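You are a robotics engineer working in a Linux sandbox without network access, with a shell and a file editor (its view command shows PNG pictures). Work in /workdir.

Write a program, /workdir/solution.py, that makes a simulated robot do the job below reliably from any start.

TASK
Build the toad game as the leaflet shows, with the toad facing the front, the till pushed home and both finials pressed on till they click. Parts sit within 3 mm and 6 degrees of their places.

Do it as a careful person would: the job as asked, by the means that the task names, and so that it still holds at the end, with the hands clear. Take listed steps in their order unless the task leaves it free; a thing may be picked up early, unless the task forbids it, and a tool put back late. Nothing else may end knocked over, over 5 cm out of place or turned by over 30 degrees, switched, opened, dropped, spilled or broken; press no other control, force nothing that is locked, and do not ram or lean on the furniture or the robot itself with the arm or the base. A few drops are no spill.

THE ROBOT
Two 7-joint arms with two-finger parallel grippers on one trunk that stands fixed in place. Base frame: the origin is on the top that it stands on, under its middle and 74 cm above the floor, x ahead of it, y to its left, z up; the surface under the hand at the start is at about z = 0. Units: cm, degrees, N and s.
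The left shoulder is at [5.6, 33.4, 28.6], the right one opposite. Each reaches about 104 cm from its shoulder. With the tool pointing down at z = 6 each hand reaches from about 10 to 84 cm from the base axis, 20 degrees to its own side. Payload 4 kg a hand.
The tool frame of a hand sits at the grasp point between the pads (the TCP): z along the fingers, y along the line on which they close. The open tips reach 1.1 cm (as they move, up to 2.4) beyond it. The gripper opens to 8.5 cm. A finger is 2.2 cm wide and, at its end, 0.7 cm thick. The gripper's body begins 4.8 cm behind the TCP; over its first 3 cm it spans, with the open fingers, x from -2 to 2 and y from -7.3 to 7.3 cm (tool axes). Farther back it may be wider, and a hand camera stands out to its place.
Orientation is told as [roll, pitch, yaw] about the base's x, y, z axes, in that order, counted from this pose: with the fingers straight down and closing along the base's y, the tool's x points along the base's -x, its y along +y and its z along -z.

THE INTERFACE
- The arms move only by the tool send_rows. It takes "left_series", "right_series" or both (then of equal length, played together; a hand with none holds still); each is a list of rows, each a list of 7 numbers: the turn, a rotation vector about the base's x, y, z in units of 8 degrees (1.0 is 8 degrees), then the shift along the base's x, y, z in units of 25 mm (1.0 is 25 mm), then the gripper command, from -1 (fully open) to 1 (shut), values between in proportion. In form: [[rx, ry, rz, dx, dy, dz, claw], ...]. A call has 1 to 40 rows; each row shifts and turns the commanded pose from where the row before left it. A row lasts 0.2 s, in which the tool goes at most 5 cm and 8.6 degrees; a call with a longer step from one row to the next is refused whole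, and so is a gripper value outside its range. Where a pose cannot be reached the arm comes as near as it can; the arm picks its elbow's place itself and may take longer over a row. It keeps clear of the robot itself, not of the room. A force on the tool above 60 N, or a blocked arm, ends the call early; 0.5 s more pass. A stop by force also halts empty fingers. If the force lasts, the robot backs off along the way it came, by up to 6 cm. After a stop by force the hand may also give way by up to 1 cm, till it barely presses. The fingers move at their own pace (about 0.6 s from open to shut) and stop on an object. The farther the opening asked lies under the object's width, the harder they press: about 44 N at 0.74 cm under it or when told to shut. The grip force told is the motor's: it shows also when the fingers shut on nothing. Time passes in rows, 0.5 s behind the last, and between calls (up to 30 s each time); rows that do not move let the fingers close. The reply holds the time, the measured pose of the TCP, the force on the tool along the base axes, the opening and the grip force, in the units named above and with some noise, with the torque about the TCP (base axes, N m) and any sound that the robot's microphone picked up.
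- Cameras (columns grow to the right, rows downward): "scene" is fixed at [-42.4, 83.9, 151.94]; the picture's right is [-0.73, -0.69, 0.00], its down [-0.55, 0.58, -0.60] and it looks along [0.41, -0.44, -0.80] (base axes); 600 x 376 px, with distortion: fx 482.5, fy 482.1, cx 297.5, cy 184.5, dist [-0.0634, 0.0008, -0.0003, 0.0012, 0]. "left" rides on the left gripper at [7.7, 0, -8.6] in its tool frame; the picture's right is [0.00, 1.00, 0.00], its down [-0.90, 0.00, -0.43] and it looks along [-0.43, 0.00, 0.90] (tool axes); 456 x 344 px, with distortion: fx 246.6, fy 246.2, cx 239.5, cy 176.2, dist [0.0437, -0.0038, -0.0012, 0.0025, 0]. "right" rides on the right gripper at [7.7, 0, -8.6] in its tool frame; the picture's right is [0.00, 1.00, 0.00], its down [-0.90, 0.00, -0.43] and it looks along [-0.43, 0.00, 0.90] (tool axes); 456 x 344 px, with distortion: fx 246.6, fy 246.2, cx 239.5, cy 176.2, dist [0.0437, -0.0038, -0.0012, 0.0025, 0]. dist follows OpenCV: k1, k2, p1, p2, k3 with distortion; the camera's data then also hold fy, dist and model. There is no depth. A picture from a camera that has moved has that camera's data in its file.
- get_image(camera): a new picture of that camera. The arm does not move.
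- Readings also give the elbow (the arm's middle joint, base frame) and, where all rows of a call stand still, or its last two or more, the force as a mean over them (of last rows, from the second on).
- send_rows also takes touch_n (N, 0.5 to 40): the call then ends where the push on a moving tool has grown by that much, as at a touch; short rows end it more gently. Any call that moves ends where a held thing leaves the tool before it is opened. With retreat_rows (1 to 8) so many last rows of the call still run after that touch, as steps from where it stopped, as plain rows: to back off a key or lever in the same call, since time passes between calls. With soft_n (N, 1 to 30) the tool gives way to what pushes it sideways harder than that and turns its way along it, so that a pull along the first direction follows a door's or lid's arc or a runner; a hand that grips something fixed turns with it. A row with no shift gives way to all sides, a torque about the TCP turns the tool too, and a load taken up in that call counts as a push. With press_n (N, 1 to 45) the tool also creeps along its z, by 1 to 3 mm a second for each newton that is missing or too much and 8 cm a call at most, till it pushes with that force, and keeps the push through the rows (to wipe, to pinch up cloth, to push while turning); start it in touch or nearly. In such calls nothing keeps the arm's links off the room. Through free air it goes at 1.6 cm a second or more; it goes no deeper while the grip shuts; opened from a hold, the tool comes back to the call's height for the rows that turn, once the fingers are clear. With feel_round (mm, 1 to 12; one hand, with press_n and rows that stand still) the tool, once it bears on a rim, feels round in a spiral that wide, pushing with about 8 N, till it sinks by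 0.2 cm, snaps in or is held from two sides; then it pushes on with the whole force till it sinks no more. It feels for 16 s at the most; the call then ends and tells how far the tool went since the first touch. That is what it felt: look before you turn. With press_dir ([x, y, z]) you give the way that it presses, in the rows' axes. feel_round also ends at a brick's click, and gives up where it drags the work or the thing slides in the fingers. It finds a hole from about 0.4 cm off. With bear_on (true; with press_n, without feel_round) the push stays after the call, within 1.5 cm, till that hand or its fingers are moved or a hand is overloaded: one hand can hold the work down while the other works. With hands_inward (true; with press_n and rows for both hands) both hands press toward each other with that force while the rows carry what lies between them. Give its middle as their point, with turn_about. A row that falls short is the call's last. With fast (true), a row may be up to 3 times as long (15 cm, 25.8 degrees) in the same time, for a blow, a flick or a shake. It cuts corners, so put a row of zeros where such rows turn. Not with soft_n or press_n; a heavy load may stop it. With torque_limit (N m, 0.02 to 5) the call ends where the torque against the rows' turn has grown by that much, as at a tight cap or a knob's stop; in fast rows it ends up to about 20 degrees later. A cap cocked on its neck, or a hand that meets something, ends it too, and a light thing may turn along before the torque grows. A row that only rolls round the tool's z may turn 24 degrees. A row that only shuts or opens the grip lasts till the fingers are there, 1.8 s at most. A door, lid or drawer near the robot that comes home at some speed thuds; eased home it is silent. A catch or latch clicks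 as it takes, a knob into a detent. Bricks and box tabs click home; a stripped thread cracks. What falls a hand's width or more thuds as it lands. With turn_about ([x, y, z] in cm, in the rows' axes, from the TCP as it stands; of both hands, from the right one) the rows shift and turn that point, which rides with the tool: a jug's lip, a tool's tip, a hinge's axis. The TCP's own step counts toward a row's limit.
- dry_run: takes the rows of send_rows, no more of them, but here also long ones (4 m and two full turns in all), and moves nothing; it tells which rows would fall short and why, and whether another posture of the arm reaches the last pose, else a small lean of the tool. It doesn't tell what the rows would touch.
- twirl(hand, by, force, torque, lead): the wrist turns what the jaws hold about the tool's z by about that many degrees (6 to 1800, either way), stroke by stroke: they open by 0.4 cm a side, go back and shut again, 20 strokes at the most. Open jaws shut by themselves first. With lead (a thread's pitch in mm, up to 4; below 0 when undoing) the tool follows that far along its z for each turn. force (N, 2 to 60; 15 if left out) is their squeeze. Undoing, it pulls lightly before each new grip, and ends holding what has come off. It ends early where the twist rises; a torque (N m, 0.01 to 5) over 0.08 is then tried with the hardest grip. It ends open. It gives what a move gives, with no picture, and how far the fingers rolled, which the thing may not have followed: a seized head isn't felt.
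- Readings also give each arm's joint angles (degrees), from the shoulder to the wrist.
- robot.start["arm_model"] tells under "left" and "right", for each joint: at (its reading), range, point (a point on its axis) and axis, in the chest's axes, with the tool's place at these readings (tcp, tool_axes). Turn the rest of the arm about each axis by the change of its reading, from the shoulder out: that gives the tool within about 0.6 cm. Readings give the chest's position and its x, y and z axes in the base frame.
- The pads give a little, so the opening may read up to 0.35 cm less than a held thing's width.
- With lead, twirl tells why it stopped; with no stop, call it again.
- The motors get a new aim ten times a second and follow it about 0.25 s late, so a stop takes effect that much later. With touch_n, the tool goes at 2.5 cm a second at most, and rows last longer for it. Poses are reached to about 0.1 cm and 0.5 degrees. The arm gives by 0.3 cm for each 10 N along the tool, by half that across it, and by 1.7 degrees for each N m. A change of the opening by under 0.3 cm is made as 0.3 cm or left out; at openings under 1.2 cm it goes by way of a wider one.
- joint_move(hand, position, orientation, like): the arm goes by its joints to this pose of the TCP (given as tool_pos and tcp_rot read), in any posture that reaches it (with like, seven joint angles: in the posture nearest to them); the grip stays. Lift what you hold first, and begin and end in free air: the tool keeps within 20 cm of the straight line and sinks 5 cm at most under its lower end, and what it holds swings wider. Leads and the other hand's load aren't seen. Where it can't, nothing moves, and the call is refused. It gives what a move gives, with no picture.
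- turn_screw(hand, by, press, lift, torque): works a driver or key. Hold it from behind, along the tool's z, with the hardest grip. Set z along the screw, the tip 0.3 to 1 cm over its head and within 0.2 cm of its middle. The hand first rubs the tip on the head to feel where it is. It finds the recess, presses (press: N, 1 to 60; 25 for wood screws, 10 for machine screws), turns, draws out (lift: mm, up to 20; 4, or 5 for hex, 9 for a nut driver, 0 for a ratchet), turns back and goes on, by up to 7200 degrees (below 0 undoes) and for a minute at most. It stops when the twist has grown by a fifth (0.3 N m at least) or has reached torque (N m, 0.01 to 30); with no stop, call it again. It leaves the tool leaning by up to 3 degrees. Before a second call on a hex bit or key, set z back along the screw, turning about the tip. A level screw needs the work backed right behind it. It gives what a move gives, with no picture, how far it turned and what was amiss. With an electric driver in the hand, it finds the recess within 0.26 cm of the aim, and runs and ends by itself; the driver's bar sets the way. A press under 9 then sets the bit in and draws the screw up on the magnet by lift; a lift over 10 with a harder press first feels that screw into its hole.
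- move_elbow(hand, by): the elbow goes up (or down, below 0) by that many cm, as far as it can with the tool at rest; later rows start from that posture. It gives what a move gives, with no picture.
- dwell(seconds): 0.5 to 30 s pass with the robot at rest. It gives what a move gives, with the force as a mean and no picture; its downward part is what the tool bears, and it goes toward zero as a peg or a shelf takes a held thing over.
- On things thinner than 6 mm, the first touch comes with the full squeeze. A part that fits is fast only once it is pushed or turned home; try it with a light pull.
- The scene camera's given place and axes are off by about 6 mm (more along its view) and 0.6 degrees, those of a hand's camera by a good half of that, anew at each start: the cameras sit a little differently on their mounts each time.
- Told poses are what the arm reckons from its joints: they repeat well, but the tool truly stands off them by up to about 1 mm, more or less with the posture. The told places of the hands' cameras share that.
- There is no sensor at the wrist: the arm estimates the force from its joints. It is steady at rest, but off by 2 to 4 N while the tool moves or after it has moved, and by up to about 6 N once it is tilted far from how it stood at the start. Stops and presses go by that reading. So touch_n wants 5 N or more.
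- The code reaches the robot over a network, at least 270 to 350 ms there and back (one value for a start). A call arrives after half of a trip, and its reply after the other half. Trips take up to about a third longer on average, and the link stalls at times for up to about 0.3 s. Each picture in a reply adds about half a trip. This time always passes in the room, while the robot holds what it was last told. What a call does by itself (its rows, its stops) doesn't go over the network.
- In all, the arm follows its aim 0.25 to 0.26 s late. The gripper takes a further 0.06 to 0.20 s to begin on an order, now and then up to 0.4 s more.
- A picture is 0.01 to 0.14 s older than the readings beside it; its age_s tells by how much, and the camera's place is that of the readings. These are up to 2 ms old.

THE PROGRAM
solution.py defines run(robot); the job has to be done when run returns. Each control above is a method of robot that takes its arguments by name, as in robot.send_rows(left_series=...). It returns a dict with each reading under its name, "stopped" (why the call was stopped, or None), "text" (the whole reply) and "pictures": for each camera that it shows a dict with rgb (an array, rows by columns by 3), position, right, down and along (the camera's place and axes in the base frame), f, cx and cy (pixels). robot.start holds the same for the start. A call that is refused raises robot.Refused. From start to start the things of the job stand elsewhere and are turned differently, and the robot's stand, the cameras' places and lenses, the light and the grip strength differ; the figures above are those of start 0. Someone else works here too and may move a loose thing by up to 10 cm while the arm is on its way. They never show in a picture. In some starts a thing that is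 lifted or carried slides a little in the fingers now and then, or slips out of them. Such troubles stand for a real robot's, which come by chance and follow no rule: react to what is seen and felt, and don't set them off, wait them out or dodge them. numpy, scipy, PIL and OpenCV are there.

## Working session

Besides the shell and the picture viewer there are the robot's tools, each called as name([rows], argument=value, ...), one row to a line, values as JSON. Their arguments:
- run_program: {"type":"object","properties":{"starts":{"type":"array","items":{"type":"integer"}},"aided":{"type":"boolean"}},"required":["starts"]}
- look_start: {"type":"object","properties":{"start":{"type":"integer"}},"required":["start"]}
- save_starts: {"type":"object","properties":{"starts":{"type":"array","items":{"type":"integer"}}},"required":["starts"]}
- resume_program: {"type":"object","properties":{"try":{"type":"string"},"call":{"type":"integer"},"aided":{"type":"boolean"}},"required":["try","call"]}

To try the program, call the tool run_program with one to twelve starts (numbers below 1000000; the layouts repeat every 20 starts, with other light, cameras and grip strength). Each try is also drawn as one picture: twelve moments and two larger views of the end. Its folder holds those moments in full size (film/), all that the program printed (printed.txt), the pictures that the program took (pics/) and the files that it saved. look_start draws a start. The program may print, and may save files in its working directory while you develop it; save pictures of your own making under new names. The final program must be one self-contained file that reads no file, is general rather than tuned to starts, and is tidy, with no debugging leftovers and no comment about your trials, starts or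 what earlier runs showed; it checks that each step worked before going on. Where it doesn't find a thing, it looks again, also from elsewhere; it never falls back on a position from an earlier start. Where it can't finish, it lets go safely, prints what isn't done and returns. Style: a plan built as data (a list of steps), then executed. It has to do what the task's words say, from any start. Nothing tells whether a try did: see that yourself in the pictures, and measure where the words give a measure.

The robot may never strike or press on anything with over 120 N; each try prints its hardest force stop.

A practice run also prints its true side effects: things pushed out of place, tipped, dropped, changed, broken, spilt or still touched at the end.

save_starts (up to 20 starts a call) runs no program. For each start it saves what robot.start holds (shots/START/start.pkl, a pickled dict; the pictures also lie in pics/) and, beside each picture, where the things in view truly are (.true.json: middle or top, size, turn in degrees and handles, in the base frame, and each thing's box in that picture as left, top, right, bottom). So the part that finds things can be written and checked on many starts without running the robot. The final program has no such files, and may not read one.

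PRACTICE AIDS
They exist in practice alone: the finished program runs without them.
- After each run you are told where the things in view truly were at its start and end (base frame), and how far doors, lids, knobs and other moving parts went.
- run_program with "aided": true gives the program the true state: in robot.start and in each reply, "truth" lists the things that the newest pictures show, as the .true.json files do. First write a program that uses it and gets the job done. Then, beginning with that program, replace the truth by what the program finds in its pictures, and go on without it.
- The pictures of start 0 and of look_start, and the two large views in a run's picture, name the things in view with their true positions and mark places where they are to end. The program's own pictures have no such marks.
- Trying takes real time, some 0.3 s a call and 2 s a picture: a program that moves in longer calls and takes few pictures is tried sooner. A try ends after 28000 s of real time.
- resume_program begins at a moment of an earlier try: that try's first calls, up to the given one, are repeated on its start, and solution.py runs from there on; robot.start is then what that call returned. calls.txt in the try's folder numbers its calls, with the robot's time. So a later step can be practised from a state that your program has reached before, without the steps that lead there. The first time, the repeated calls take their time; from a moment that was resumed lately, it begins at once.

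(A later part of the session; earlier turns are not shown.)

```bash
cd /workdir && cat src/a_base.py src/b_shape.py src/c_models.py src/c2_parts.py
```

```text
"""Builds the toad game (sapo) with a two-armed robot.

Lengths are in cm, angles in degrees, forces in N; poses are 4 x 4 matrices.
"""
import heapq
import itertools
from collections import Counter, namedtuple
from contextlib import contextmanager, suppress
from dataclasses import dataclass, replace
from functools import cached_property, lru_cache, partial

import cv2
import numpy as np
from scipy.spatial import ConvexHull
from scipy.spatial.transform import Rotation

# ---------------------------------------------------------------------------
# Poses
# ---------------------------------------------------------------------------

X, Y, Z = np.eye(3)
DOWN = np.diag([-1.0, 1.0, -1.0, 1.0])      # the tool with its fingers straight down
inv = np.linalg.inv


def length(v):
    return np.linalg.norm(v, axis=-1)


def unit(v):
    v = np.asarray(v, float)
    return v / np.maximum(length(v), 1e-12)[..., None]


def shift(*offset):
    pose = np.eye(4)
    pose[:3, 3] = np.ravel(offset)
    return pose


def turn(axis, angle=1.0):
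    pose = np.eye(4)
    pose[:3, :3] = cv2.Rodrigues(np.radians(np.asarray(axis, float) * angle))[0]
    return pose


def about(point, motion):
    """The motion, carried out about a point instead of the origin."""
    return shift(point) @ motion @ shift(-np.asarray(point))


def apply(pose, points):
    return np.asarray(points, float) @ pose[:3, :3].T + pose[:3, 3]


def rotvec(pose):
    return Rotation.from_matrix(pose[:3, :3]).as_rotvec(degrees=True)


def apart(a, b):
    """Distance and angle between two poses."""
    return length(a[:3, 3] - b[:3, 3]), length(rotvec(inv(a) @ b))


def within(a, b, distance, angle):
    return bool(np.all(np.less(apart(a, b), (distance, angle))))


def blend(a, b, share):
    pose = turn(rotvec(b @ inv(a)), share) @ a
    pose[:3, 3] = a[:3, 3] + share * (b[:3, 3] - a[:3, 3])
    return pose


def align(a, b):
    """The least turn that takes direction a to direction b."""
    axis = np.cross(unit(a), unit(b))
    if length(axis) < 1e-8:
        return np.eye(4) if np.dot(a, b) > 0 else turn(unit(np.cross(a, [0.3, 0.5, 0.8])), 180)
    return turn(unit(axis), np.degrees(np.arctan2(length(axis), unit(a) @ unit(b))))


def heading(direction):
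    return np.degrees(np.arctan2(direction[1], direction[0]))


def slope(direction):
    """Angle between a direction and the vertical."""
    return np.degrees(np.arccos(np.clip(unit(direction)[2], -1, 1)))


SAME, HALF_TURN = np.eye(4), turn(Z, 180)


# ---------------------------------------------------------------------------
# Shapes
# ---------------------------------------------------------------------------

def box(xs, ys, zs):
    return np.array(list(itertools.product(xs, ys, zs)), float)


def slab(profile, half):
    """A profile of (x, z) points, drawn out along y."""
    return np.array([(x, y, z) for x, z in profile for y in (-half, half)])


def lathe(profile, sides=16):
    """A profile of (radius, z) points, swept round z."""
    angles = np.linspace(0, 2 * np.pi, sides, endpoint=False)
    grow = 1 + (1 - np.cos(np.pi / sides)) * 2 / 3
    return np.array([(r * grow * np.cos(a), r * grow * np.sin(a), z) for r, z in profile for a in angles])


def ball(middle, radii, sides=14):
    angles = np.linspace(0, np.pi, sides // 2, endpoint=False) + np.pi / sides
    grow = 1 + (1 - np.cos(np.pi / sides)) * 2 / 3
    return lathe(grow * np.c_[np.sin(angles), np.cos(angles)], sides) * radii + middle


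def rod(start, end, radius, sides=10):
    axis = np.subtract(end, start)
    return apply(shift(start) @ align(Z, axis), lathe([(radius, 0), (radius, length(axis))], sides))


def both_sides(*solids):
    return [solid * (side, 1, 1) for solid in solids for side in (-1, 1)]


Body = namedtuple("Body", "shape pose")
Patch = namedtuple("Patch", "colour points normal")
Edges = namedtuple("Edges", "points tangents first second colours")


def mark(colour, outline):
    """A flat patch on a face, its outline counter-clockwise as seen from outside."""
    outline = np.array(outline, float)
    return Patch(colour, outline, unit(np.cross(outline[1] - outline[0], outline[2] - outline[1])))


class Shape:
    """A rigid thing: convex solids, listed by colour, and marks on them. Dark marks are holes."""

    def __init__(self, spacing, marks=(), **solids):
        self.spacing, self.marks = spacing, list(marks)
        self.hulls = [ConvexHull(solid) for group in solids.values() for solid in group]
        self.colours = np.array([colour for colour, group in solids.items() for _ in group])
        self.solids = [Patch(colour, hull.points[hull.vertices], None)
                       for colour, hull in zip(self.colours, self.hulls)]
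        planes = [np.unique(hull.equations.round(5), axis=0) for hull in self.hulls]
        self.planes = np.vstack(planes)
        self.starts = np.cumsum([0] + [len(p) for p in planes[:-1]])
        self.corners = np.vstack([solid.points for solid in self.solids])
        self.low, self.high = self.corners.min(0), self.corners.max(0)
        self.middle = (self.low + self.high) / 2
        self.radius = length(self.corners - self.middle).max()

    def distance(self, points):
        """A lower bound of each point's distance, below zero inside."""
        heights = points @ self.planes[:, :3].T + self.planes[:, 3]
        return np.maximum.reduceat(heights, self.starts, axis=1).min(1)

    def entry(self, eye, targets):
        """At which share of the way from the eye to each target the ray enters, and the colour that it meets."""
        shares = np.full((len(targets), len(self.solids)), np.inf)
        near = length(np.cross(unit(targets - eye), self.middle - eye)) < self.radius
        if near.any():
            rates = ((targets[near] - eye) @ self.planes[:, :3].T + 1e-12).astype(np.float32)
            cuts = -(self.planes[:, :3] @ eye + self.planes[:, 3]).astype(np.float32) / rates
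            enter = np.maximum.reduceat(np.where(rates < 0, cuts, -np.inf), self.starts, axis=1)
            leave = np.minimum.reduceat(np.where(rates > 0, cuts, np.inf), self.starts, axis=1)
            shares[near] = np.where((enter < leave) & (enter > 0), enter, np.inf)
        return shares.min(1), self.colours[shares.argmin(1)]

    def along(self, start, end, first, second, colour):
        count = max(1, round(length(end - start) / self.spacing), min(4, round(length(end - start) / 0.2)))
        return [(start + share * (end - start), unit(end - start), first, second, colour)
                for share in (np.arange(count) + 0.5) / count]

    @cached_property
    def edges(self):
        """Points along the open edges, each with its two faces' normals."""
        rims, rows = [], []
        for hole in self.marks:
            if hole.colour == "dark":
                for start, end in zip(hole.points, np.roll(hole.points, -1, 0)):
                    rims += self.along(start, end, hole.normal, np.cross(hole.normal, unit(end - start)), "rim")
        for hull, solid in zip(self.hulls, self.solids):
            normals = hull.equations[:, :3]
            for face, neighbours in enumerate(hull.neighbors):
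                for corner, other in enumerate(neighbours):
                    if other > face and normals[face] @ normals[other] < 0.99999:
                        start, end = hull.points[np.delete(hull.simplices[face], corner)]
                        rows += self.along(start, end, normals[face], normals[other], solid.colour)
        edges = Edges(*map(np.array, zip(*rims, *rows)))
        ways = edges.first + edges.second, edges.first - edges.second, edges.second - edges.first
        keep = np.all([self.distance(edges.points + 0.02 * unit(way)) > -0.001 for way in ways], axis=0)
        keep[:len(rims)] = True
        return Edges(*(column[keep] for column in edges))

    @cached_property
    def skin(self):
        """Points spread over the surface."""
        points = [self.corners]
        for hull in self.hulls:
            for triangle in hull.points[hull.simplices]:
                steps = int(np.ceil(length(triangle - np.roll(triangle, 1, 0)).max() / self.spacing))
                i, j = np.triu_indices(steps + 1)
                points.append(np.c_[i, j - i, steps - j] @ triangle / steps)
        points = np.vstack(points)
        points = points[np.unique(np.round(points / self.spacing), axis=0, return_index=True)[1]]
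        return points[self.distance(points) > -0.05]


def clearance(movers, obstacles, enough):
    """How far some bodies stay from others; it isn't worked out beyond what is enough."""
    least = enough
    for shape, pose in movers:
        middle = apply(pose, shape.middle)
        for other, place in obstacles:
            if length(apply(place, other.middle) - middle) < shape.radius + other.radius + enough:
                points = apply(inv(place) @ pose, shape.skin)
                points = points[np.all((points > other.low - enough) & (points < other.high + enough), axis=1)]
                least = min(least, other.distance(points).min()) if len(points) else least
    return least


def lowest(shape, pose):
    return apply(pose, shape.corners)[:, 2].min()


def crown(shape, pose):
    """A high point of a body, near its middle."""
    points = apply(pose, shape.skin)
    return points[np.argmax(points[:, 2] - 0.3 * length((points - apply(pose, shape.middle))[:, :2]))]


def patches(bodies):
    """The bodies' solids and marks in their places, in the order in which they cover each other from above."""
    placed = []
    for shape, pose in bodies:
        solids = [solid._replace(points=apply(pose, solid.points)) for solid in shape.solids]
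        placed += sorted(solids, key=lambda solid: solid.points[:, 2].max())
        placed += [Patch(colour, apply(pose, points), pose[:3, :3] @ normal) for colour, points, normal in shape.marks]
    return placed


# ---------------------------------------------------------------------------
# The kit. Each thing's x runs to the right and its y to the back of the game.
# ---------------------------------------------------------------------------

DECK, POST_TOP = 7.0, 15.0
HOLES = [(x, y) for x in (-6, 6) for y in (4.6, 0.2, -4.2)] + [(0, -4.6)]
HOLE_RADIUS = 1.1
RECESSES = [(0, 2.6, 1.88, 1.88)] + [(x, -4.2, 0.38, 0.78) for x in (-7.8, -4.2, 4.2, 7.8)]


def cabinet_shape():
    circle = lathe([(HOLE_RADIUS, DECK)], 20)
    square = np.array([(-1, -1, 0), (1, -1, 0), (1, 1, 0), (-1, 1, 0)])
    holes = ([mark("dark", circle + (x, y, 0)) for x, y in HOLES]
             + [mark("dark", square * (w, d, 0) + (x, y, DECK)) for x, y, w, d in RECESSES])
    low, tall = (DECK, 10.0), (DECK, POST_TOP)
    posts = both_sides(
        box((8.8, 11), (-9, -7.48), low), box((8.8, 9.42), (-7.48, -6.8), low),
        box((10.38, 11), (-7.48, -6.8), low), box((9.48, 11), (7.48, 9), tall),
        box((8.8, 9.48), (8.38, 9), tall), box((8.8, 9.42), (6.8, 7.42), tall),
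        box((10.38, 11), (6.8, 7.48), tall))
    fittings = both_sides(box((1.8, 2.2), (-5.4, -3.8), (DECK, 8.6)), box((1.8, 2.2), (-5.4, -4.95), (8.6, 9.6)),
                          box((1.8, 2.2), (-4.25, -3.8), (8.6, 9.6)), rod((9.9, 7.9, POST_TOP), (9.9, 7.9, 15.8), 0.3))
    return Shape(0.4, holes, cream=[box((-11, 11), (-9, 9), (6.2, DECK))], brass=fittings,
                 green=posts + [box((-11, 11), (-9, 9), (0, 6.2))])


CABINET = cabinet_shape()


def fingertip(gap):
    """How far the fingertips reach beyond the grasp point at this opening."""
    return np.sqrt(5.75 ** 2 - (gap / 2 - 0.57) ** 2) - 3.3


@lru_cache(None)
def gripper_shapes(gap):
    """The fingers and the rest of the hand, in the tool frame."""
    inner, tip = gap / 2, fingertip(gap)

    def link(start, end, width):
        ring = lathe([(0.65, 0)], 8)[:, :2]
        return apply(turn(Z, 90), slab(np.vstack([ring + start, ring + end]), width))

    knuckle, heel = (inner + 0.75, tip - 4.4), (inner + 2.35, tip - 4.9)
    crank = (np.interp(gap, (0, 2.5, 8.5), (5.3, 5.75, 6.25)), np.interp(gap, (0, 2.5, 8.5), (-6.0, -6.7, -8.4)))
    finger = [box((-1.1, 1.1), (inner, inner + 0.7), (tip - 3.75, tip)),
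              box((-0.8, 0.8), (inner + 0.6, inner + 1.3), (tip - 4.4, tip - 0.7))]
    links = [link(knuckle, (1.32, -7.6), 1.95), link(knuckle, heel, 1.4), link(heel, crank, 1.4),
             link(crank, (3.1, -8.3), 1.0)]
    rest = [apply(turn(Z, 90), slab([(-2, -4.7), (2, -4.7), (4.1, -8), (-4.1, -8), (3.7, -10), (-3.7, -10)], 1.6)),
            lathe([(3.8, -9.8), (3.8, -22)], 12), lathe([(4.7, -22), (4.7, -35)], 12),
            box((-5.6, -3.3), (-1.8, 1.8), (-11.7, -8.1)), box((3.5, 8.1), (-4.8, 4.8), (-16.5, -13.6)),
            slab([(6.4, -9.0), (8.8, -8.0), (9.8, -10.3), (7.4, -11.3), (3.5, -12.3), (3.5, -11.3)], 1.8)]

    def pair(solids):
        return [solid * (1, side, 1) for solid in solids for side in (-1, 1)]

    return Shape(0.35, black=pair(finger)), Shape(0.9, black=pair(links) + rest)


# The light flanks of the open fingers' pads, which face the hand's camera.
PADS = Shape(0.2, pad=[box((1.099, 1.1), (4.468 * side, 4.962 * side), (-2.575, 0.84)) for side in (-1, 1)])


def toad_shape():
    head = apply(shift(0, -0.7, 4.6) @ turn(X, -25), ball((0, 0, 0), (1.3, 1.3, 0.5)))
    return Shape(0.2, brass=[box((-1.8, 1.8), (-1.8, 1.8), (0, 1.4)), ball((0, 0.55, 2.7), (1.5, 1.5, 1.25)),
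                             ball((0, -0.95, 3.35), (1.4, 1.35, 0.33)), head,
                             *both_sides(ball((0.82, -0.1, 5.05), 0.32), ball((1.35, 0.8, 2), (0.45, 1, 0.58)),
                                         rod((1.3, -1.3, 1.4), (1.1, -0.8, 3), 0.28, 6))],
                 grey=[ball((0, -0.6, 3.9), (1.1, 1.1, 0.5))])


def mill_shape():
    blade = box((-1.68, 1.68), (-1.45, 1.45), (-0.1, 0.1))
    return Shape(0.2, brass=[rod((-2.7, 0, 0), (2.7, 0, 0), 0.23), apply(turn(X, 45), blade),
                             apply(turn(X, -45), blade)])


def bridge_shape():
    spokes = [np.array([np.cos(a), np.sin(a)]) for a in np.radians(np.arange(0, 181, 30))]
    arch = [slab([radius * spoke + (0, 1.7) for spoke in pair for radius in (1.5, 2.1)], 0.7)
            for pair in zip(spokes, spokes[1:])]
    return Shape(0.2, brass=both_sides(box((1.5, 2.1), (-0.7, 0.7), (0, 1.7))) + arch)


def finial_shape():
    return Shape(0.2, brass=[lathe([(1.2, 0), (1.2, 1.1)], 24), lathe([(0.55, 1.1), (0.55, 1.8)], 12),
                             ball((0, 0, 2.35), 0.9, 20)])


def till_shape():
    frame = [box((-5, 5), (0, 6), (0, 0.3)), box((-5, 5), (5.6, 6), (0.3, 2.3)), box((-5, 5), (0, 0.4), (0.3, 2.3)),
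             *both_sides(box((4.6, 5), (0.4, 5.6), (0.3, 2.3)), box((1.5, 1.85), (0.4, 5.6), (0.3, 2.3)))]
    plate = [box((-5.6, 5.6), (-0.6, 0), zs) for zs in ((0, 2.29), (2.29, 3))]
    front = mark("red", [(-5.6, -0.6, 0), (5.6, -0.6, 0), (5.6, -0.6, 3), (-5.6, -0.6, 3)])
    return Shape(0.3, [front], wood=frame, red=plate, brass=[box((-0.8, 0.8), (-2.6, -0.6), (0.9, 2.1))])


def back_wall_shape():
    top = [(x, 8.3 - 0.65 * (x / 9.4) ** 2) for x in np.linspace(-9.4, 9.4, 9)]
    return Shape(0.4, red=[slab(top + [(9.4, 0), (-9.4, 0)], 0.4)])


def side_wall_shape():
    return Shape(0.4, red=[slab([(-7.4, 0), (7.4, 0), (7.4, 7.6), (5, 7.6), (-7.4, 2.85)], 0.4)])


TOAD, MILL, BRIDGE, FINIAL, TILL = toad_shape(), mill_shape(), bridge_shape(), finial_shape(), till_shape()
BACK_WALL, SIDE_WALL = back_wall_shape(), side_wall_shape()
BOARD = Shape(0.6, tray=[box((-10, 10), (-11.5, 11.5), (0, 0.8)), box((-10, 10), (10.85, 11.5), (0.8, 2)),
                         *[rod((x, 8.5, 0.8), (x, 8.5, 1.5), 0.25, 6) for x in (2.5, 7)]])
RACK = Shape(0.6, tray=[box((-11, 11), (-8.5, 8.5), (0, 0.8)),
                        *both_sides(*[box((3.2, 5.8), (y + 0.45 * side, y + 0.9 * side), (0.8, 2.2))
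                                      for y in (-5.5, 0, 5.5) for side in (-1, 1)])])
LEAFLET = Shape(1.5, paper=[apply(turn(Z, 90), slab([(-9.65, 0), (9.65, 26.5), (9.65, 0)], 21))])
STAND = Shape(1.5, black=[lathe([(4.5, 0), (4.5, 8)]), box((-9, 5), (-2.6, 2.6), (6, 9)),
                          rod((0, 0, 8), (-5, 0, 60), 2.5),
                          *[lathe([(5.6, 0), (5.6, 35)]) + (6, y, 0) for y in (-33, 33)]])


def resting(shape, rotation):
    """The pose in which a shape, so turned, stands on z = 0 with its middle over the origin."""
    middle = apply(rotation, shape.middle)
    return shift(-middle[0], -middle[1], -apply(rotation, shape.corners)[:, 2].min()) @ rotation


# A rough grip serves to set a part down or to hand it over, never to bring it into its seat.
Grip = namedtuple("Grip", "tool width effort rough")


def grips(pinch, across, width, bite, leans=(0,), rolls=(0, 180), effort=0.0, rough=False):
    """Tool poses in a part's frame. The pads close on the pinch point; their tips pass it by the bite."""
    tools = [shift(pinch) @ turn(across, lean) @ align(Y, across) @ DOWN @ turn(Z, roll)
             for lean in leans for roll in rolls]
    return [Grip(tool @ shift(0, 0, bite - fingertip(width)), width, effort, rough) for tool in tools]


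def rough_grips(pinch, across, width, bite, leans, effort=1.0):
    return grips(pinch, across, width, bite, leans, effort=effort, rough=True)


def wall_grips(shape, x, z):
    """Grips by the faces: off the middle, so that the hand's camera sees the nearer end; and rough ones all round."""
    found = grips((x, 0, z), Y, 0.8, 1.2, rolls=[180]) + grips((x, 0, z + 0.8), Y, 0.8, 1.2, rolls=[180], effort=1)
    for lean in range(0, 360, 45):
        outside = shape.middle + 20 * turn(Y, lean)[:3, 2]
        depth = 20 * shape.entry(outside, shape.middle[None])[0][0] + 1.2
        found += rough_grips(outside - depth * turn(Y, lean)[:3, 2], Y, 0.8, 0.8, [lean], 2)
    return found


STEEP = [lean for lean in range(-165, 181, 15) if abs(lean) > 15]
TOAD_GRIPS = [
    *grips((0, 0, 1.4), X, 3.6, 0.62, (0, -15, 15)),
    *rough_grips((0, 0, 1.4), X, 3.6, 0.4, STEEP),
    *rough_grips((1.2, 0, 1.3), Y, 3.6, 0.45, (45, 90, 135)),
    *rough_grips((-1.2, 0, 1.3), Y, 3.6, 0.45, (-45, -90, -135))]
MILL_GRIPS = [
    *grips((0, 0, 0), X, 5.4, 0.85),
    *grips((0, 0, 0), X, 5.4, 0.6, (0, -15, 15), effort=0.5),
    *grips((0, 0, 0), Y, 2.2, 0.3, effort=2),
    *rough_grips((0, 0, 0), X, 5.4, 0.4, (30, 45, 60)),
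    *rough_grips((0.6, 0, 0.4), Y, 2.2, 0.3, (45, 90))]
BRIDGE_GRIPS = [
    *grips((0, 0, 3.4), Y, 1.4, 1.2, (0, -15, 15)),
    *grips((0, 0, 3.4), Y, 1.4, 0.3, effort=1.5),
    *grips((0, 0, 1.3), X, 4.2, 0.4, (0, -15, 15), effort=2),
    *rough_grips((0, 0.45, 1.1), X, 4.2, 0.25, (-38, -45, -52, -135)),
    *rough_grips((0, 0, 1.1), X, 4.2, 0.5, (-90, 180)),
    *rough_grips((1.8, 0, 1.9), Y, 1.4, 0.6, (45, 90, 135)),
    *rough_grips((0, 0, 1.9), Z, 3.8, 0.5, [180], effort=2)]
BACK_WALL_GRIPS = [
    *wall_grips(BACK_WALL, 3.8, 4),
    *rough_grips((8.3, 0, 3.96), Z, 7.92, 0.3, (0, 180))]
SIDE_WALL_GRIPS = [
    *wall_grips(SIDE_WALL, 1.6, 4),
    *rough_grips((-6.3, 0, 1.84), Z, 3.68, 0.3, (0, 180)),
    *rough_grips((6.2, 0, 3.8), Z, 7.6, 0.3, (0, 180))]
FINIAL_GRIPS = [
    *grips((0, 0, 0.65), X, 2.4, 0.45),
    *rough_grips((0, 0, 0.8), X, 2.4, 0.4, (-58, -65)),
    *rough_grips((0, 0, 0.8), X, 2.4, 0.4, (-30, -73, -100, -140), effort=3),
    *rough_grips((0, 0, 1.63), Z, 3.25, 0.3, [180], effort=3),
    *rough_grips((0, 1, 0.55), Z, 1.1, 0.2, [180], effort=3)]
TILL_GRIPS = [
    *grips((0, -2.3, 1.5), X, 1.6, 0.65, (0, -8, 12), rolls=[0]),
    *rough_grips((0, 3, 2), X, 3.7, 0.5, range(-30, 31, 15)),
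    *rough_grips((0, -1.9, 1.5), X, 1.6, 0.4, (0, 45, 90, 135, 180), effort=2),
    *rough_grips((0, -1.9, 1.5), Z, 1.2, 0.4, (-45, 0, 45), effort=2),
    *rough_grips((3.4, 2.7, 1.3), Y, 6.6, 0.3, (0, 45, 90, 180), effort=3),
    *rough_grips((-3.4, 2.7, 1.3), Y, 6.6, 0.3, (0, -45, -90, 180), effort=3)]


@dataclass(eq=False)
class Kind:
    name: str
    shape: Shape
    colours: list                       # the colours by which it is found
    rests: tuple = ((SAME, 360),)       # the ways it can lie, upright first, each with its range of headings
    grips: tuple = ()
    twins: tuple = (SAME,)              # the turns that leave it the same
    count: int = 1
    steady: float = 0                   # the tilt from which it rocks back upright


TRAYS, FACING_READER = ("board", "rack"), turn(Z, -95)
FURNISHING = {kind.name: kind for kind in [
    Kind("cabinet", CABINET, ["cream", "dark", "green"]), Kind("board", BOARD, ["tray"], [(SAME, 180)]),
    Kind("rack", RACK, ["tray"], [(SAME, 180)]), Kind("leaflet", LEAFLET, ["paper"], [(FACING_READER, 20)])]}
KINDS = {kind.name: kind for kind in [
    Kind("toad", TOAD, ["brass"], [(turn(*tilt), 360) for tilt in ((X, 0), (X, -85), (X, 80), (Y, 96), (Y, -96))],
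         TOAD_GRIPS, steady=10),
    Kind("mill", MILL, ["brass"], [(SAME, 180)], MILL_GRIPS,
         twins=[turn(X, angle) @ half for angle in range(0, 360, 90) for half in (SAME, HALF_TURN)]),
    Kind("bridge", BRIDGE, ["brass"], [(SAME, 180), (turn(X, 90), 360)], BRIDGE_GRIPS, [SAME, HALF_TURN], count=2),
    Kind("back wall", BACK_WALL, ["red"], [(SAME, 180), (turn(X, 90), 360)], BACK_WALL_GRIPS, [SAME, HALF_TURN]),
    Kind("side wall", SIDE_WALL, ["red"], [(turn(X, tilt), 360) for tilt in (0, 90, -90)], SIDE_WALL_GRIPS, count=2),
    Kind("finial", FINIAL, ["brass"], [(SAME, 1), (turn(X, 101), 360)], FINIAL_GRIPS,
         twins=[turn(Z, angle) for angle in range(0, 360, 30)], count=2, steady=20),
    Kind("till", TILL, ["red", "brass"], [(turn(X, tilt), 360) for tilt in (0, -90, 173.5)], TILL_GRIPS)]}


# ---------------------------------------------------------------------------
# The plan, in the leaflet's order
# ---------------------------------------------------------------------------

# seat:   the part's place in the cabinet's frame
# insert: how the hand brings it there
# finish: what is left to do once the hand has let go
# gates:  where, counted from the seat, it enters a socket, a groove or an opening
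# beside: a shift that sets a small part on the rim instead, to feel how deep it lies in the fingers
Step = namedtuple("Step", "name kind seat insert finish gates beside", defaults=[None])
SOCKET, PIN, SIDE_GROOVES = [(0, 0, 0.6)], [(0, 0, 0.8)], [(0, -0.25, 8), (0, 0, 3)]
LENGTHWISE = turn(Z, 90)
PLAN = [
    Step("toad", KINDS["toad"], shift(0, 2.6, 6.4), "set in", "check facing", SOCKET, (0.6, 0.6, 0)),
    Step("mill", KINDS["mill"], shift(0, -4.6, 8.8), "set in", None, [(0, 0, 1.03)], (0, 0.58, 0)),
    Step("left bridge", KINDS["bridge"], shift(-6, -4.2, 6.4), "set in", None, SOCKET, (0, 0.6, 0)),
    Step("right bridge", KINDS["bridge"], shift(6, -4.2, 6.4), "set in", None, SOCKET, (0, 0.6, 0)),
    Step("back wall", KINDS["back wall"], shift(0, 7.9, DECK), "slide down", "press down", [(0, 0, 8)]),
    Step("left wall", KINDS["side wall"], shift(-9.9, 0, DECK) @ LENGTHWISE, "slide down", "press down", SIDE_GROOVES),
    Step("right wall", KINDS["side wall"], shift(9.9, 0, DECK) @ LENGTHWISE, "slide down", "press down", SIDE_GROOVES),
    Step("left finial", KINDS["finial"], shift(-9.9, 7.9, POST_TOP), "set in", "click on", PIN, (0, 0.6, 0)),
    Step("right finial", KINDS["finial"], shift(9.9, 7.9, POST_TOP), "set in", "click on", PIN, (0, 0.6, 0)),
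    Step("till", KINDS["till"], shift(0, -9, 1.5), "slide in", "push home", [(0, -6, 0.2)])]
```

```bash
cd /workdir && cat src/d_view.py
```

```text
# ---------------------------------------------------------------------------
# Pictures
# ---------------------------------------------------------------------------

# Each material is a line of tones (log red/green, log blue/green), counted from
# the deck's cream, and the width of that line. Gloss draws a tone toward grey.
MATERIALS = {
    "cream": ([(-0.03, 0.08), (0.07, -0.12)], 0.06),
    "wood": ([(0.24, -0.12), (0.42, -0.5)], 0.06),
    "table": ([(0.3, 0.2), (0.68, -0.22), (0.87, -0.85)], 0.09),
    "brass": ([(0.25, -0.8), (0.5, -1.3), (0.9, -2.2), (0.9, -1.45), (1.4, -1.2)], 0.12),
    "green": ([(-0.6, 0.1), (-0.8, -0.35), (-1.5, -0.25)], 0.18),
    "red": ([(1.0, 0.4), (1.5, 0), (2.4, 0)], 0.15),
    "grey": ([(-0.1, 0.42), (-0.2, 0.55)], 0.1)}
LOOKS = {"tray": "wood", "paper": "grey", "pad": "grey", "red fold": "red", "wood fold": "wood", "rim": "cream"}
CREAM = np.array([0.2, -0.62])
TONE_STEP, TONE_LIMIT = 0.025, 2.5


def material_table():
    """For each tone, the chance of each material."""
    axis = np.arange(-TONE_LIMIT, TONE_LIMIT + TONE_STEP, TONE_STEP)
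    tones = np.stack(np.meshgrid(axis, axis, indexing="ij"), -1)
    scores = []
    for line, width in MATERIALS.values():
        points = np.vstack([np.linspace(a, b, 12) for a, b in zip(line, line[1:])])
        scores.append((1 + (length(tones[:, :, None] - points).min(2) / width) ** 2 / 6) ** -4)
    return np.float32(scores / np.sum(scores, 0))


MATERIAL_TABLE = material_table()


def small_motion(values):
    """A shift (three values) and a turn (three more) as one pose."""
    return shift(values[:3]) @ turn(values[3:6])


def sample(image, pixels):
    """The image's values at pixel places given as rows x columns x 2; zero outside."""
    return cv2.remap(image, pixels.astype(np.float32), None, cv2.INTER_LINEAR)


def fill(canvas, corners, value):
    outline = cv2.convexHull(np.int32(np.clip(corners, -4000, 4000) * 16))
    cv2.fillConvexPoly(canvas, outline, value, shift=4)


def camera_pose(picture):
    pose = shift(picture["position"])
    pose[:3, :3] = Rotation.from_matrix(np.array([picture["right"], picture["down"], picture["along"]]).T).as_matrix()
    return pose


class Camera:
    """What is known of a hand camera: its told mount, that mount's error and its colour cast."""

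    def __init__(self, picture, tool):
        self.mount = inv(tool) @ camera_pose(picture)
        self.error, self.cream = np.eye(4), CREAM


class View:
    """One picture from a hand camera, with the hand as it then stood."""

    def __init__(self, picture, camera, gap, reading):
        self.camera, self.told, self.gap, self.reading = camera, camera_pose(picture), gap, reading
        self.focal = np.array([picture["f"], picture.get("fy", picture["f"])])
        self.centre = np.array([picture["cx"], picture["cy"]])
        self.dist = np.array(picture.get("dist", np.zeros(5)), float)
        self.light = cv2.GaussianBlur(((picture["rgb"].astype(np.float32) + 0.5) / 256) ** 2.2, (0, 0), 0.6)
        logs = np.log(self.light + 0.002)
        self.tones = logs[..., [0, 2]] - logs[..., [1]]
        self.develop()

    def develop(self):
        """Applies the camera's calibration and sorts the pixels by material."""
        self.pose, self.tool = self.told @ self.camera.error, self.told @ inv(self.camera.mount)
        self.eye, self.hand = self.pose[:3, 3], [Body(shape, self.tool) for shape in gripper_shapes(round(self.gap, 1))]
        cells = np.rint((np.clip(self.tones - self.camera.cream, -TONE_LIMIT, TONE_LIMIT) + TONE_LIMIT) / TONE_STEP)
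        chance = dict(zip(MATERIALS, MATERIAL_TABLE[:, cells[..., 0].astype(int), cells[..., 1].astype(int)]))
        brightness = self.light[..., 1]
        deck = np.average(brightness, weights=chance["cream"] * brightness + 1e-9)
        chance["dark"] = 1 / (1 + (brightness / np.float32(0.25 * deck)) ** 4)
        chance["cream"] = chance["cream"] * (1 - chance["dark"])
        total = self.light.sum(2)
        chance["rim"] = 1 / (1 + (0.35 * cv2.dilate(cv2.blur(total, (3, 3)), np.ones((11, 11), np.uint8)) / total) ** 4)
        chance["red fold"], chance["wood fold"] = chance["red"], chance["wood"] + chance["table"] + chance["brass"]
        blank = chance["grey"] * np.clip(brightness / 0.1 - 1, 0, 1)
        chance["paper"] = cv2.morphologyEx(cv2.medianBlur(blank, 5), cv2.MORPH_CLOSE, np.ones((31, 31), np.uint8))
        darkest = cv2.erode(cv2.blur(brightness, (3, 3)), np.ones((25, 25), np.uint8))
        chance["pad"] = (0.3 + 0.7 * chance["grey"]) / (1 + (1.8 * darkest / brightness) ** 6)
        chance["tray"] = chance["wood"] + chance["brass"] + chance["red"]
        glaring = np.clip(10 * self.light[..., 0] - 7.5, 0, 1)
        murky = (1 - chance["green"]) / (1 + (brightness / 0.009) ** 4)
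        chance["brass"] = np.maximum(chance["brass"], 0.45 * np.maximum(glaring, murky))    # these may be brass too
        self.chance = chance
        self.open = 1 - self.covered(patches(self.hand), 3)

    def project(self, points):
        local = (points - self.eye) @ self.pose[:3, :3]
        x, y = np.clip(np.moveaxis(local[..., :2] / np.maximum(local[..., 2:], 1e-3), -1, 0), -3, 3)
        k1, k2, p1, p2, k3 = self.dist
        r = np.minimum(x * x + y * y, 2)
        gain = 1 + r * (k1 + r * (k2 + r * k3))
        return np.stack([x * gain + 2 * p1 * x * y + p2 * (r + 2 * x * x),
                         y * gain + 2 * p2 * x * y + p1 * (r + 2 * y * y)], -1) * self.focal + self.centre

    def covered(self, solids, margin):
        """One where these solids, grown by some pixels, show in the picture, else zero."""
        canvas = np.zeros(self.light.shape[:2], np.float32)
        for solid in solids:
            if np.min((solid.points - self.eye) @ self.pose[:3, 2]) > 1:
                fill(canvas, self.project(solid.points), 1.0)
        return cv2.dilate(canvas, np.ones((2 * margin + 1,) * 2, np.uint8))


# ---------------------------------------------------------------------------
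# Finding things by their coloured silhouettes
# ---------------------------------------------------------------------------

Match = namedtuple("Match", "score share seen pose")


class Evidence:
    """What some views show round a place, laid out on a level grid through it.

    Pixels that the hand or the given solids cover count neither for nor against anything.
    """

    def __init__(self, views, solids, middle, half, cell):
        self.middle, self.cell = np.array(middle, float), cell
        self.half = np.ceil(np.broadcast_to(half, 2) / cell).astype(int)
        xs, ys = (np.arange(-n, n + 1) * cell for n in self.half)
        self.grid = np.stack(np.meshgrid(xs, ys, 0.0), -1)[:, :, 0] + middle
        self.layers = []
        for view in views:
            pixels = view.project(self.grid)
            known = sample(view.open * (1 - view.covered(solids, 1)), pixels)
            if known.any():
                self.layers.append((view, pixels, known, {}))

    @staticmethod
    def votes(layer, colour):
        view, pixels, known, cache = layer
        if colour not in cache:
            cache[colour] = known * (1.75 * sample(view.chance[colour], pixels) - 0.75)
        return cache[colour]

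    def agreed(self, colour):
        """Where the views agree on this colour."""
        votes = sum(self.votes(layer, colour) for layer in self.layers)
        seen = sum(layer[2] for layer in self.layers)
        return np.uint8(votes > np.maximum(0.4 * seen, 0.4) * np.ones(self.grid.shape[:2]))

    def blobs(self, colour, area):
        """Middles of the patches of this colour, the largest first."""
        _, _, stats, middles = cv2.connectedComponentsWithStats(self.agreed(colour))
        areas = stats[:, cv2.CC_STAT_AREA] * self.cell ** 2
        return [self.middle + np.r_[(middles[label] - self.half) * self.cell, 0]
                for label in 1 + np.argsort(-areas[1:]) if areas[label] > area]

    def match(self, group, pose, colours, span):
        """Slides a group of bodies from a pose by up to span; gives the best fit of their colours."""
        drawing = patches(Body(shape, pose @ place) for shape, place in group)
        corners = np.vstack([patch.points for patch in drawing])
        ends = np.cumsum([len(patch.points) for patch in drawing])[:-1]
        steps = np.ceil(np.broadcast_to(span, 2) / self.cell).astype(int)
        total, stencils = np.zeros(2 * steps[::-1] + 1, np.float32), []
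        for layer in self.layers:
            eye = layer[0].eye
            cast = eye + (corners - eye) * (eye[2] - self.middle[2]) / np.maximum(eye[2] - corners[:, 2:], 1)
            cells = (cast - self.middle)[:, :2] / self.cell + self.half
            low = np.maximum(np.floor(cells.min(0)), steps).astype(int)
            high = np.minimum(np.ceil(cells.max(0)) + 1, 2 * self.half + 1 - steps).astype(int)
            if np.any(high <= low):
                continue
            canvas = np.zeros(3 * (high - low)[::-1], np.uint8)
            for patch, corners_here in zip(drawing, np.split(3 * (cells - low) + 1, ends)):
                if patch.normal is None or patch.normal @ (eye - patch.points[0]) > 0:
                    fill(canvas, corners_here, colours.index(patch.colour) + 1 if patch.colour in colours else 0)
            canvas = canvas[1::3, 1::3]
            window = np.s_[low[1] - steps[1]:high[1] + steps[1], low[0] - steps[0]:high[0] + steps[0]]
            for number, colour in enumerate(colours, 1):
                stencil = np.float32(canvas == number)
                if stencil.any():
                    total += cv2.matchTemplate(self.votes(layer, colour)[window], stencil, cv2.TM_CCORR)
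            stencils.append((layer[2][window], canvas > 0))
        row, column = np.unravel_index(total.argmax(), total.shape)
        seen = sum(known[row:, column:][:len(used), :len(used.T)][used].sum() for known, used in stencils)
        whole = max((used.sum() for _, used in stencils), default=0)
        slid = shift(*(np.array([column, row]) - steps) * self.cell, 0) @ pose
        return Match(total.max() * self.cell ** 2, total.max() / (seen + 1), seen / (whole + 1), slid)


# ---------------------------------------------------------------------------
# Measuring things by their edges
# ---------------------------------------------------------------------------

# A shape in a view. Its pose is placing(values), for the values that are to be measured.
Sighting = namedtuple("Sighting", "shape view placing blockers")
Outline = namedtuple("Outline", "points pixels normals weights")
Measure = namedtuple("Measure", "values doubts support")


def outline(shape, pose, view, blockers):
    """Points where a view shows a shape against another colour, or a fold of it; with pixels, normals, colours."""
    edges, eye = shape.edges, apply(inv(pose), view.eye)
    rays = eye - edges.points
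    facing = np.sort([(unit(rays) * normals).sum(1) for normals in (edges.first, edges.second)], axis=0)
    sharp = (edges.first * edges.second).sum(1) < 0.5
    folds = sharp & (facing[0] > 0.12) & np.isin(edges.colours, ("red", "wood"))
    edges = edges._replace(colours=np.char.add(edges.colours, np.where(folds, " fold", "")))
    chosen = np.flatnonzero(folds | (facing[0] * facing[1] < 0))
    pixels = view.project(apply(pose, edges.points[chosen]))
    chosen = chosen[np.all((pixels > 5) & (pixels < np.array(view.light.shape[1::-1]) - 6), axis=1)]
    points, tangents, first, second, colours = (column[chosen] for column in edges)
    across = np.cross(rays[chosen], tangents)
    beside = points + 0.006 * across * np.sign((across * (first + second)).sum(1, keepdims=True))
    if shape is CABINET:    # beside a face that is seen edge on, the deck shows instead
        share, within_edge = shape.entry(eye, 2 * points - beside)
        colours = np.where((colours == "green") & np.isfinite(share), within_edge, colours)
    hits = [other.entry(apply(inv(place), view.eye), apply(inv(place) @ pose, np.vstack([points, beside])))
            for other, place in [Body(shape, pose), *blockers]]
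    shares, met = (np.array(column) for column in zip(*hits))
    backdrop = np.where(np.isfinite(shares.min(0)), met[shares.argmin(0), np.arange(2 * len(points))], "")
    ranges = length(rays[chosen])
    clear = (shares.min(0)[:len(points)] > 1 - 0.06 / ranges) & (backdrop[len(points):] != colours)
    clear &= length(across) > 0.2 * ranges
    pixels, ahead, outside = (view.project(apply(pose, places[clear])) for places in (
        points, points + 0.01 * tangents, beside))
    normals = unit((ahead - pixels)[:, ::-1] * (1, -1))
    normals *= np.sign(((outside - pixels) * normals).sum(1, keepdims=True))
    return points[clear], pixels, normals, colours[clear]


def trace(shape, pose, view, blockers, reach):
    """Looks across the expected outline, so many pixels each way, for the edge of the thing's colour."""
    points, pixels, normals, colours = outline(shape, pose, view, blockers)
    offsets, weights = np.zeros(len(points)), np.zeros(len(points))
    steps = np.arange(-reach - 2.5, reach + 2.6, 0.5)
    for colour in set(colours):
        own = colours == colour
        places = pixels[own, None] + steps[:, None] * normals[own, None]
        light, chance = sample(view.light, places), sample(view.chance[colour], places)
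        tone = np.exp(np.insert(MATERIALS[LOOKS.get(colour, colour)][0][1] + view.camera.cream, 1, 0))
        rise = light[:, 2:] - light[:, :-2]
        fold = colour.endswith("fold")
        shading = 0.6 if fold else 0.75
        rise = length(rise - shading * (rise @ unit(tone))[..., None] * unit(tone))[:, 3:-3]
        before, peak, after = rise[:, :-2], rise[:, 1:-1], rise[:, 2:]
        fitting = (0.05 + chance[:, :-10]) * (chance[:, 10:] if fold else 1.1 - chance[:, 10:])
        merit = (peak >= before) * (peak > after) * peak * fitting * (1 - 0.4 * (steps[5:-5] / reach) ** 2)
        best = np.arange(len(merit)), merit.argmax(1)
        bend = np.minimum(before[best] - 2 * peak[best] + after[best], -1e-9)
        offsets[own] = steps[5:-5][best[1]] + np.clip(0.25 * (before[best] - after[best]) / bend, -0.25, 0.25)
        grain = 0.0015 + 0.01 * light.mean((1, 2))
        weights[own] = (merit[best] > 0) * fitting[best] / (1 + (grain / (peak[best] + 1e-9)) ** 2)
    return Outline(points, pixels + offsets[:, None] * normals, normals, weights)


def measure(sightings, spreads, reaches=(5, 2.5, 1.5)):
    """The values at which the shapes' outlines lie on the pictures' edges.

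    The spreads tell how far each value is expected to lie from zero.
    """
    spreads = np.array(spreads, float)
    free = np.flatnonzero(spreads)
    values = np.zeros(len(spreads))
    for reach in reaches:
        traces = [trace(shape, placing(values), view, blockers, reach) for shape, view, placing, blockers in sightings]

        def misses(trial):
            return np.concatenate([((s.view.project(apply(s.placing(trial), t.points)) - t.pixels) * t.normals).sum(1)
                                   for s, t in zip(sightings, traces)])

        miss = misses(values)
        slopes = np.array([misses(values + 0.01 * step) - miss for step in np.diag(spreads)[free]]).T / 0.01
        trust = np.concatenate([t.weights * 300 / (20 + t.weights.sum()) for t in traces])
        change = np.zeros(len(free))
        for width in np.geomspace(reach, 0.25 * reach, 6):
            closeness = 1 / (1 + ((miss + slopes @ change) / width) ** 2) ** 2
            weighted = slopes.T * trust * closeness
            normal = weighted @ slopes + np.eye(len(free))
            change = np.linalg.solve(normal, -weighted @ miss - values[free] / spreads[free])
        values[free] += change * spreads[free]
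    doubts = np.zeros(len(spreads))
    doubts[free] = np.sqrt(np.diag(inv(normal))) * spreads[free]
    near = np.abs(miss + slopes @ change) < 1
    return Measure(values, doubts, np.concatenate([t.weights for t in traces])[near].sum() / (len(miss) + 5))


def nudged(body, values):
    """A body's pose after a small motion about its middle, along the base's axes."""
    return about(apply(body.pose, body.shape.middle), small_motion(values)) @ body.pose


def shown(view, error):
    """How things seem to move if a view's camera is off by a small motion."""
    return view.pose @ inv(view.pose @ small_motion(error))


def settle(body, views, spreads, blockers=(), reaches=(5, 2.5, 1.5)):
    """A body's pose as its edges in the views give it, and how well they support it.

    Several views also tell what is left of the error in the camera's bearing.
    """
    def placing(view, values):
        return shown(view, np.r_[0, 0, 0, values[6:], 0]) @ nudged(body, values)

    sightings = [Sighting(body.shape, view, partial(placing, view), [*view.hand, *blockers]) for view in views]
    bearing = 0.2 if len(views) > 1 else 0
    found = measure(sightings, [*spreads, bearing, bearing], reaches)
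    return nudged(body, found.values), found


def follow_wall(shape, view, held, pads, blockers):
    """A wall's pose in the tool frame, in which it may have slid or pivoted; and how well the view supports it.

    The hand sees it edge on, with glare along it: the edges across it fix the pose, those along it only check it.
    """
    points, _, normals, _ = outline(shape, view.tool @ held, view, blockers)
    if len(points) < 8:
        return held, 0
    logs, across = np.log(view.light + 0.05), np.abs(normals[:, 1]) > 0.7
    rises = [length(cv2.Sobel(logs, -1, *order)) for order in ((0, 1), (1, 0))]
    rows, columns = (rise / (rise + 1.2) for rise in rises)
    columns = cv2.dilate(columns, np.ones((1, 3), np.uint8))
    weights = np.where(across, 0.25, 3 / max(1, np.sum(~across)))
    best = np.zeros(3)
    for spans in (np.s_[-0.2:0.21:0.1, -0.4:2.6:0.1, -12:12.1:0.5],
                  np.s_[-0.12:0.13:0.03, -0.15:0.16:0.025, -0.75:0.8:0.125]):
        trials = best + np.mgrid[spans].reshape(3, -1).T
        pivots = Rotation.from_rotvec(trials[:, 2:] * Y, degrees=True).as_matrix()
        moved = (apply(held, points) - pads) @ pivots.transpose(0, 2, 1) + pads + (trials[:, :2] @ [X, Z])[:, None]
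        pixels = view.project(apply(view.tool, moved))
        support = np.where(across, sample(rows, pixels), sample(columns, pixels)) @ weights
        doubt = 0.12 * np.log1p(np.sum((trials * (10, 10, 1)) ** 2, axis=1)) + 7 * trials[:, 0] ** 2
        best = trials[np.argmax(support - doubt)]
    return about(pads, shift(best[0], 0, best[1]) @ turn(Y, best[2])) @ held, support.max() / weights.sum()


def follow_till(shape, view, held, pads, blockers):
    """The same for the till, whose edges show well enough to be traced from a number of guesses."""
    def fit(start, reaches):
        def moved(values):
            return about(pads, small_motion(values)) @ start

        sighting = Sighting(shape, view, lambda values: view.tool @ moved(values), blockers)
        found = measure([sighting], (0.15, 0.03, 0.15, 0.1, 1.5, 0.1), reaches)
        return moved(found.values), found.support

    def merit(found):
        pose, support = found
        return support - 0.1 * length(apply(pose @ inv(held), pads) - pads) - 0.01 * apart(pose, held)[1]

    starts = [about(pads, shift(-slide * view.tool[2, :3]) @ turn(Y, pivot)) @ held
              for slide in (0, 0.4, 0.8, 1.4) for pivot in (0, -4, 4, -9, 9, -15, 15)]
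    return fit(max((fit(start, (5, 2.5)) for start in starts), key=merit)[0], (2.5, 1.5))


def calibrate(camera, views, cabinet):
    """Finds a camera's mount error and colour cast, and the cabinet's pose. False if the views disagree.

    The cabinet fixes the camera's bearing from afar, the hand's own pads from close by.
    """
    def cabinet_pose(number, values):
        arm_error = np.r_[values[12:15], 0, 0, 0] + values[15 + 6 * number:][:6]
        return shown(views[number], values[6:12] + arm_error) @ nudged(cabinet, values)

    def pads_pose(view, values):
        return shown(view, values[6:12]) @ view.tool

    far = [Sighting(CABINET, view, partial(cabinet_pose, number), view.hand) for number, view in enumerate(views)]
    near = [Sighting(PADS, view, partial(pads_pose, view), ()) for view in views]
    spreads = [1, 1, 0, 0, 0, 3] + [0.4] * 6 + [0.12] * 3 + [0.04] * 6 * len(views)
    for sightings, reaches in (far, (9, 6, 3)), (far + near, (7, 5, 3, 2, 1.5)):
        found = measure(sightings, spreads, reaches)
        if found.support < 0.4:
            return False
        cabinet.pose, camera.error = nudged(cabinet, found.values), camera.error @ small_motion(found.values[6:12])
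        for view in views:
            view.develop()
    deck = apply(cabinet.pose, [[(x, y, DECK) for x in np.linspace(-4, 4, 9) for y in (-8, -2, -1, 0, 6, 7, 8)]])
    tones = np.vstack([sample(view.tones, view.project(deck))[sample(view.open, view.project(deck)) > 0.99]
                       for view in views])
    camera.cream = np.median(tones, axis=0)
    for view in views:
        view.develop()
    return True
```

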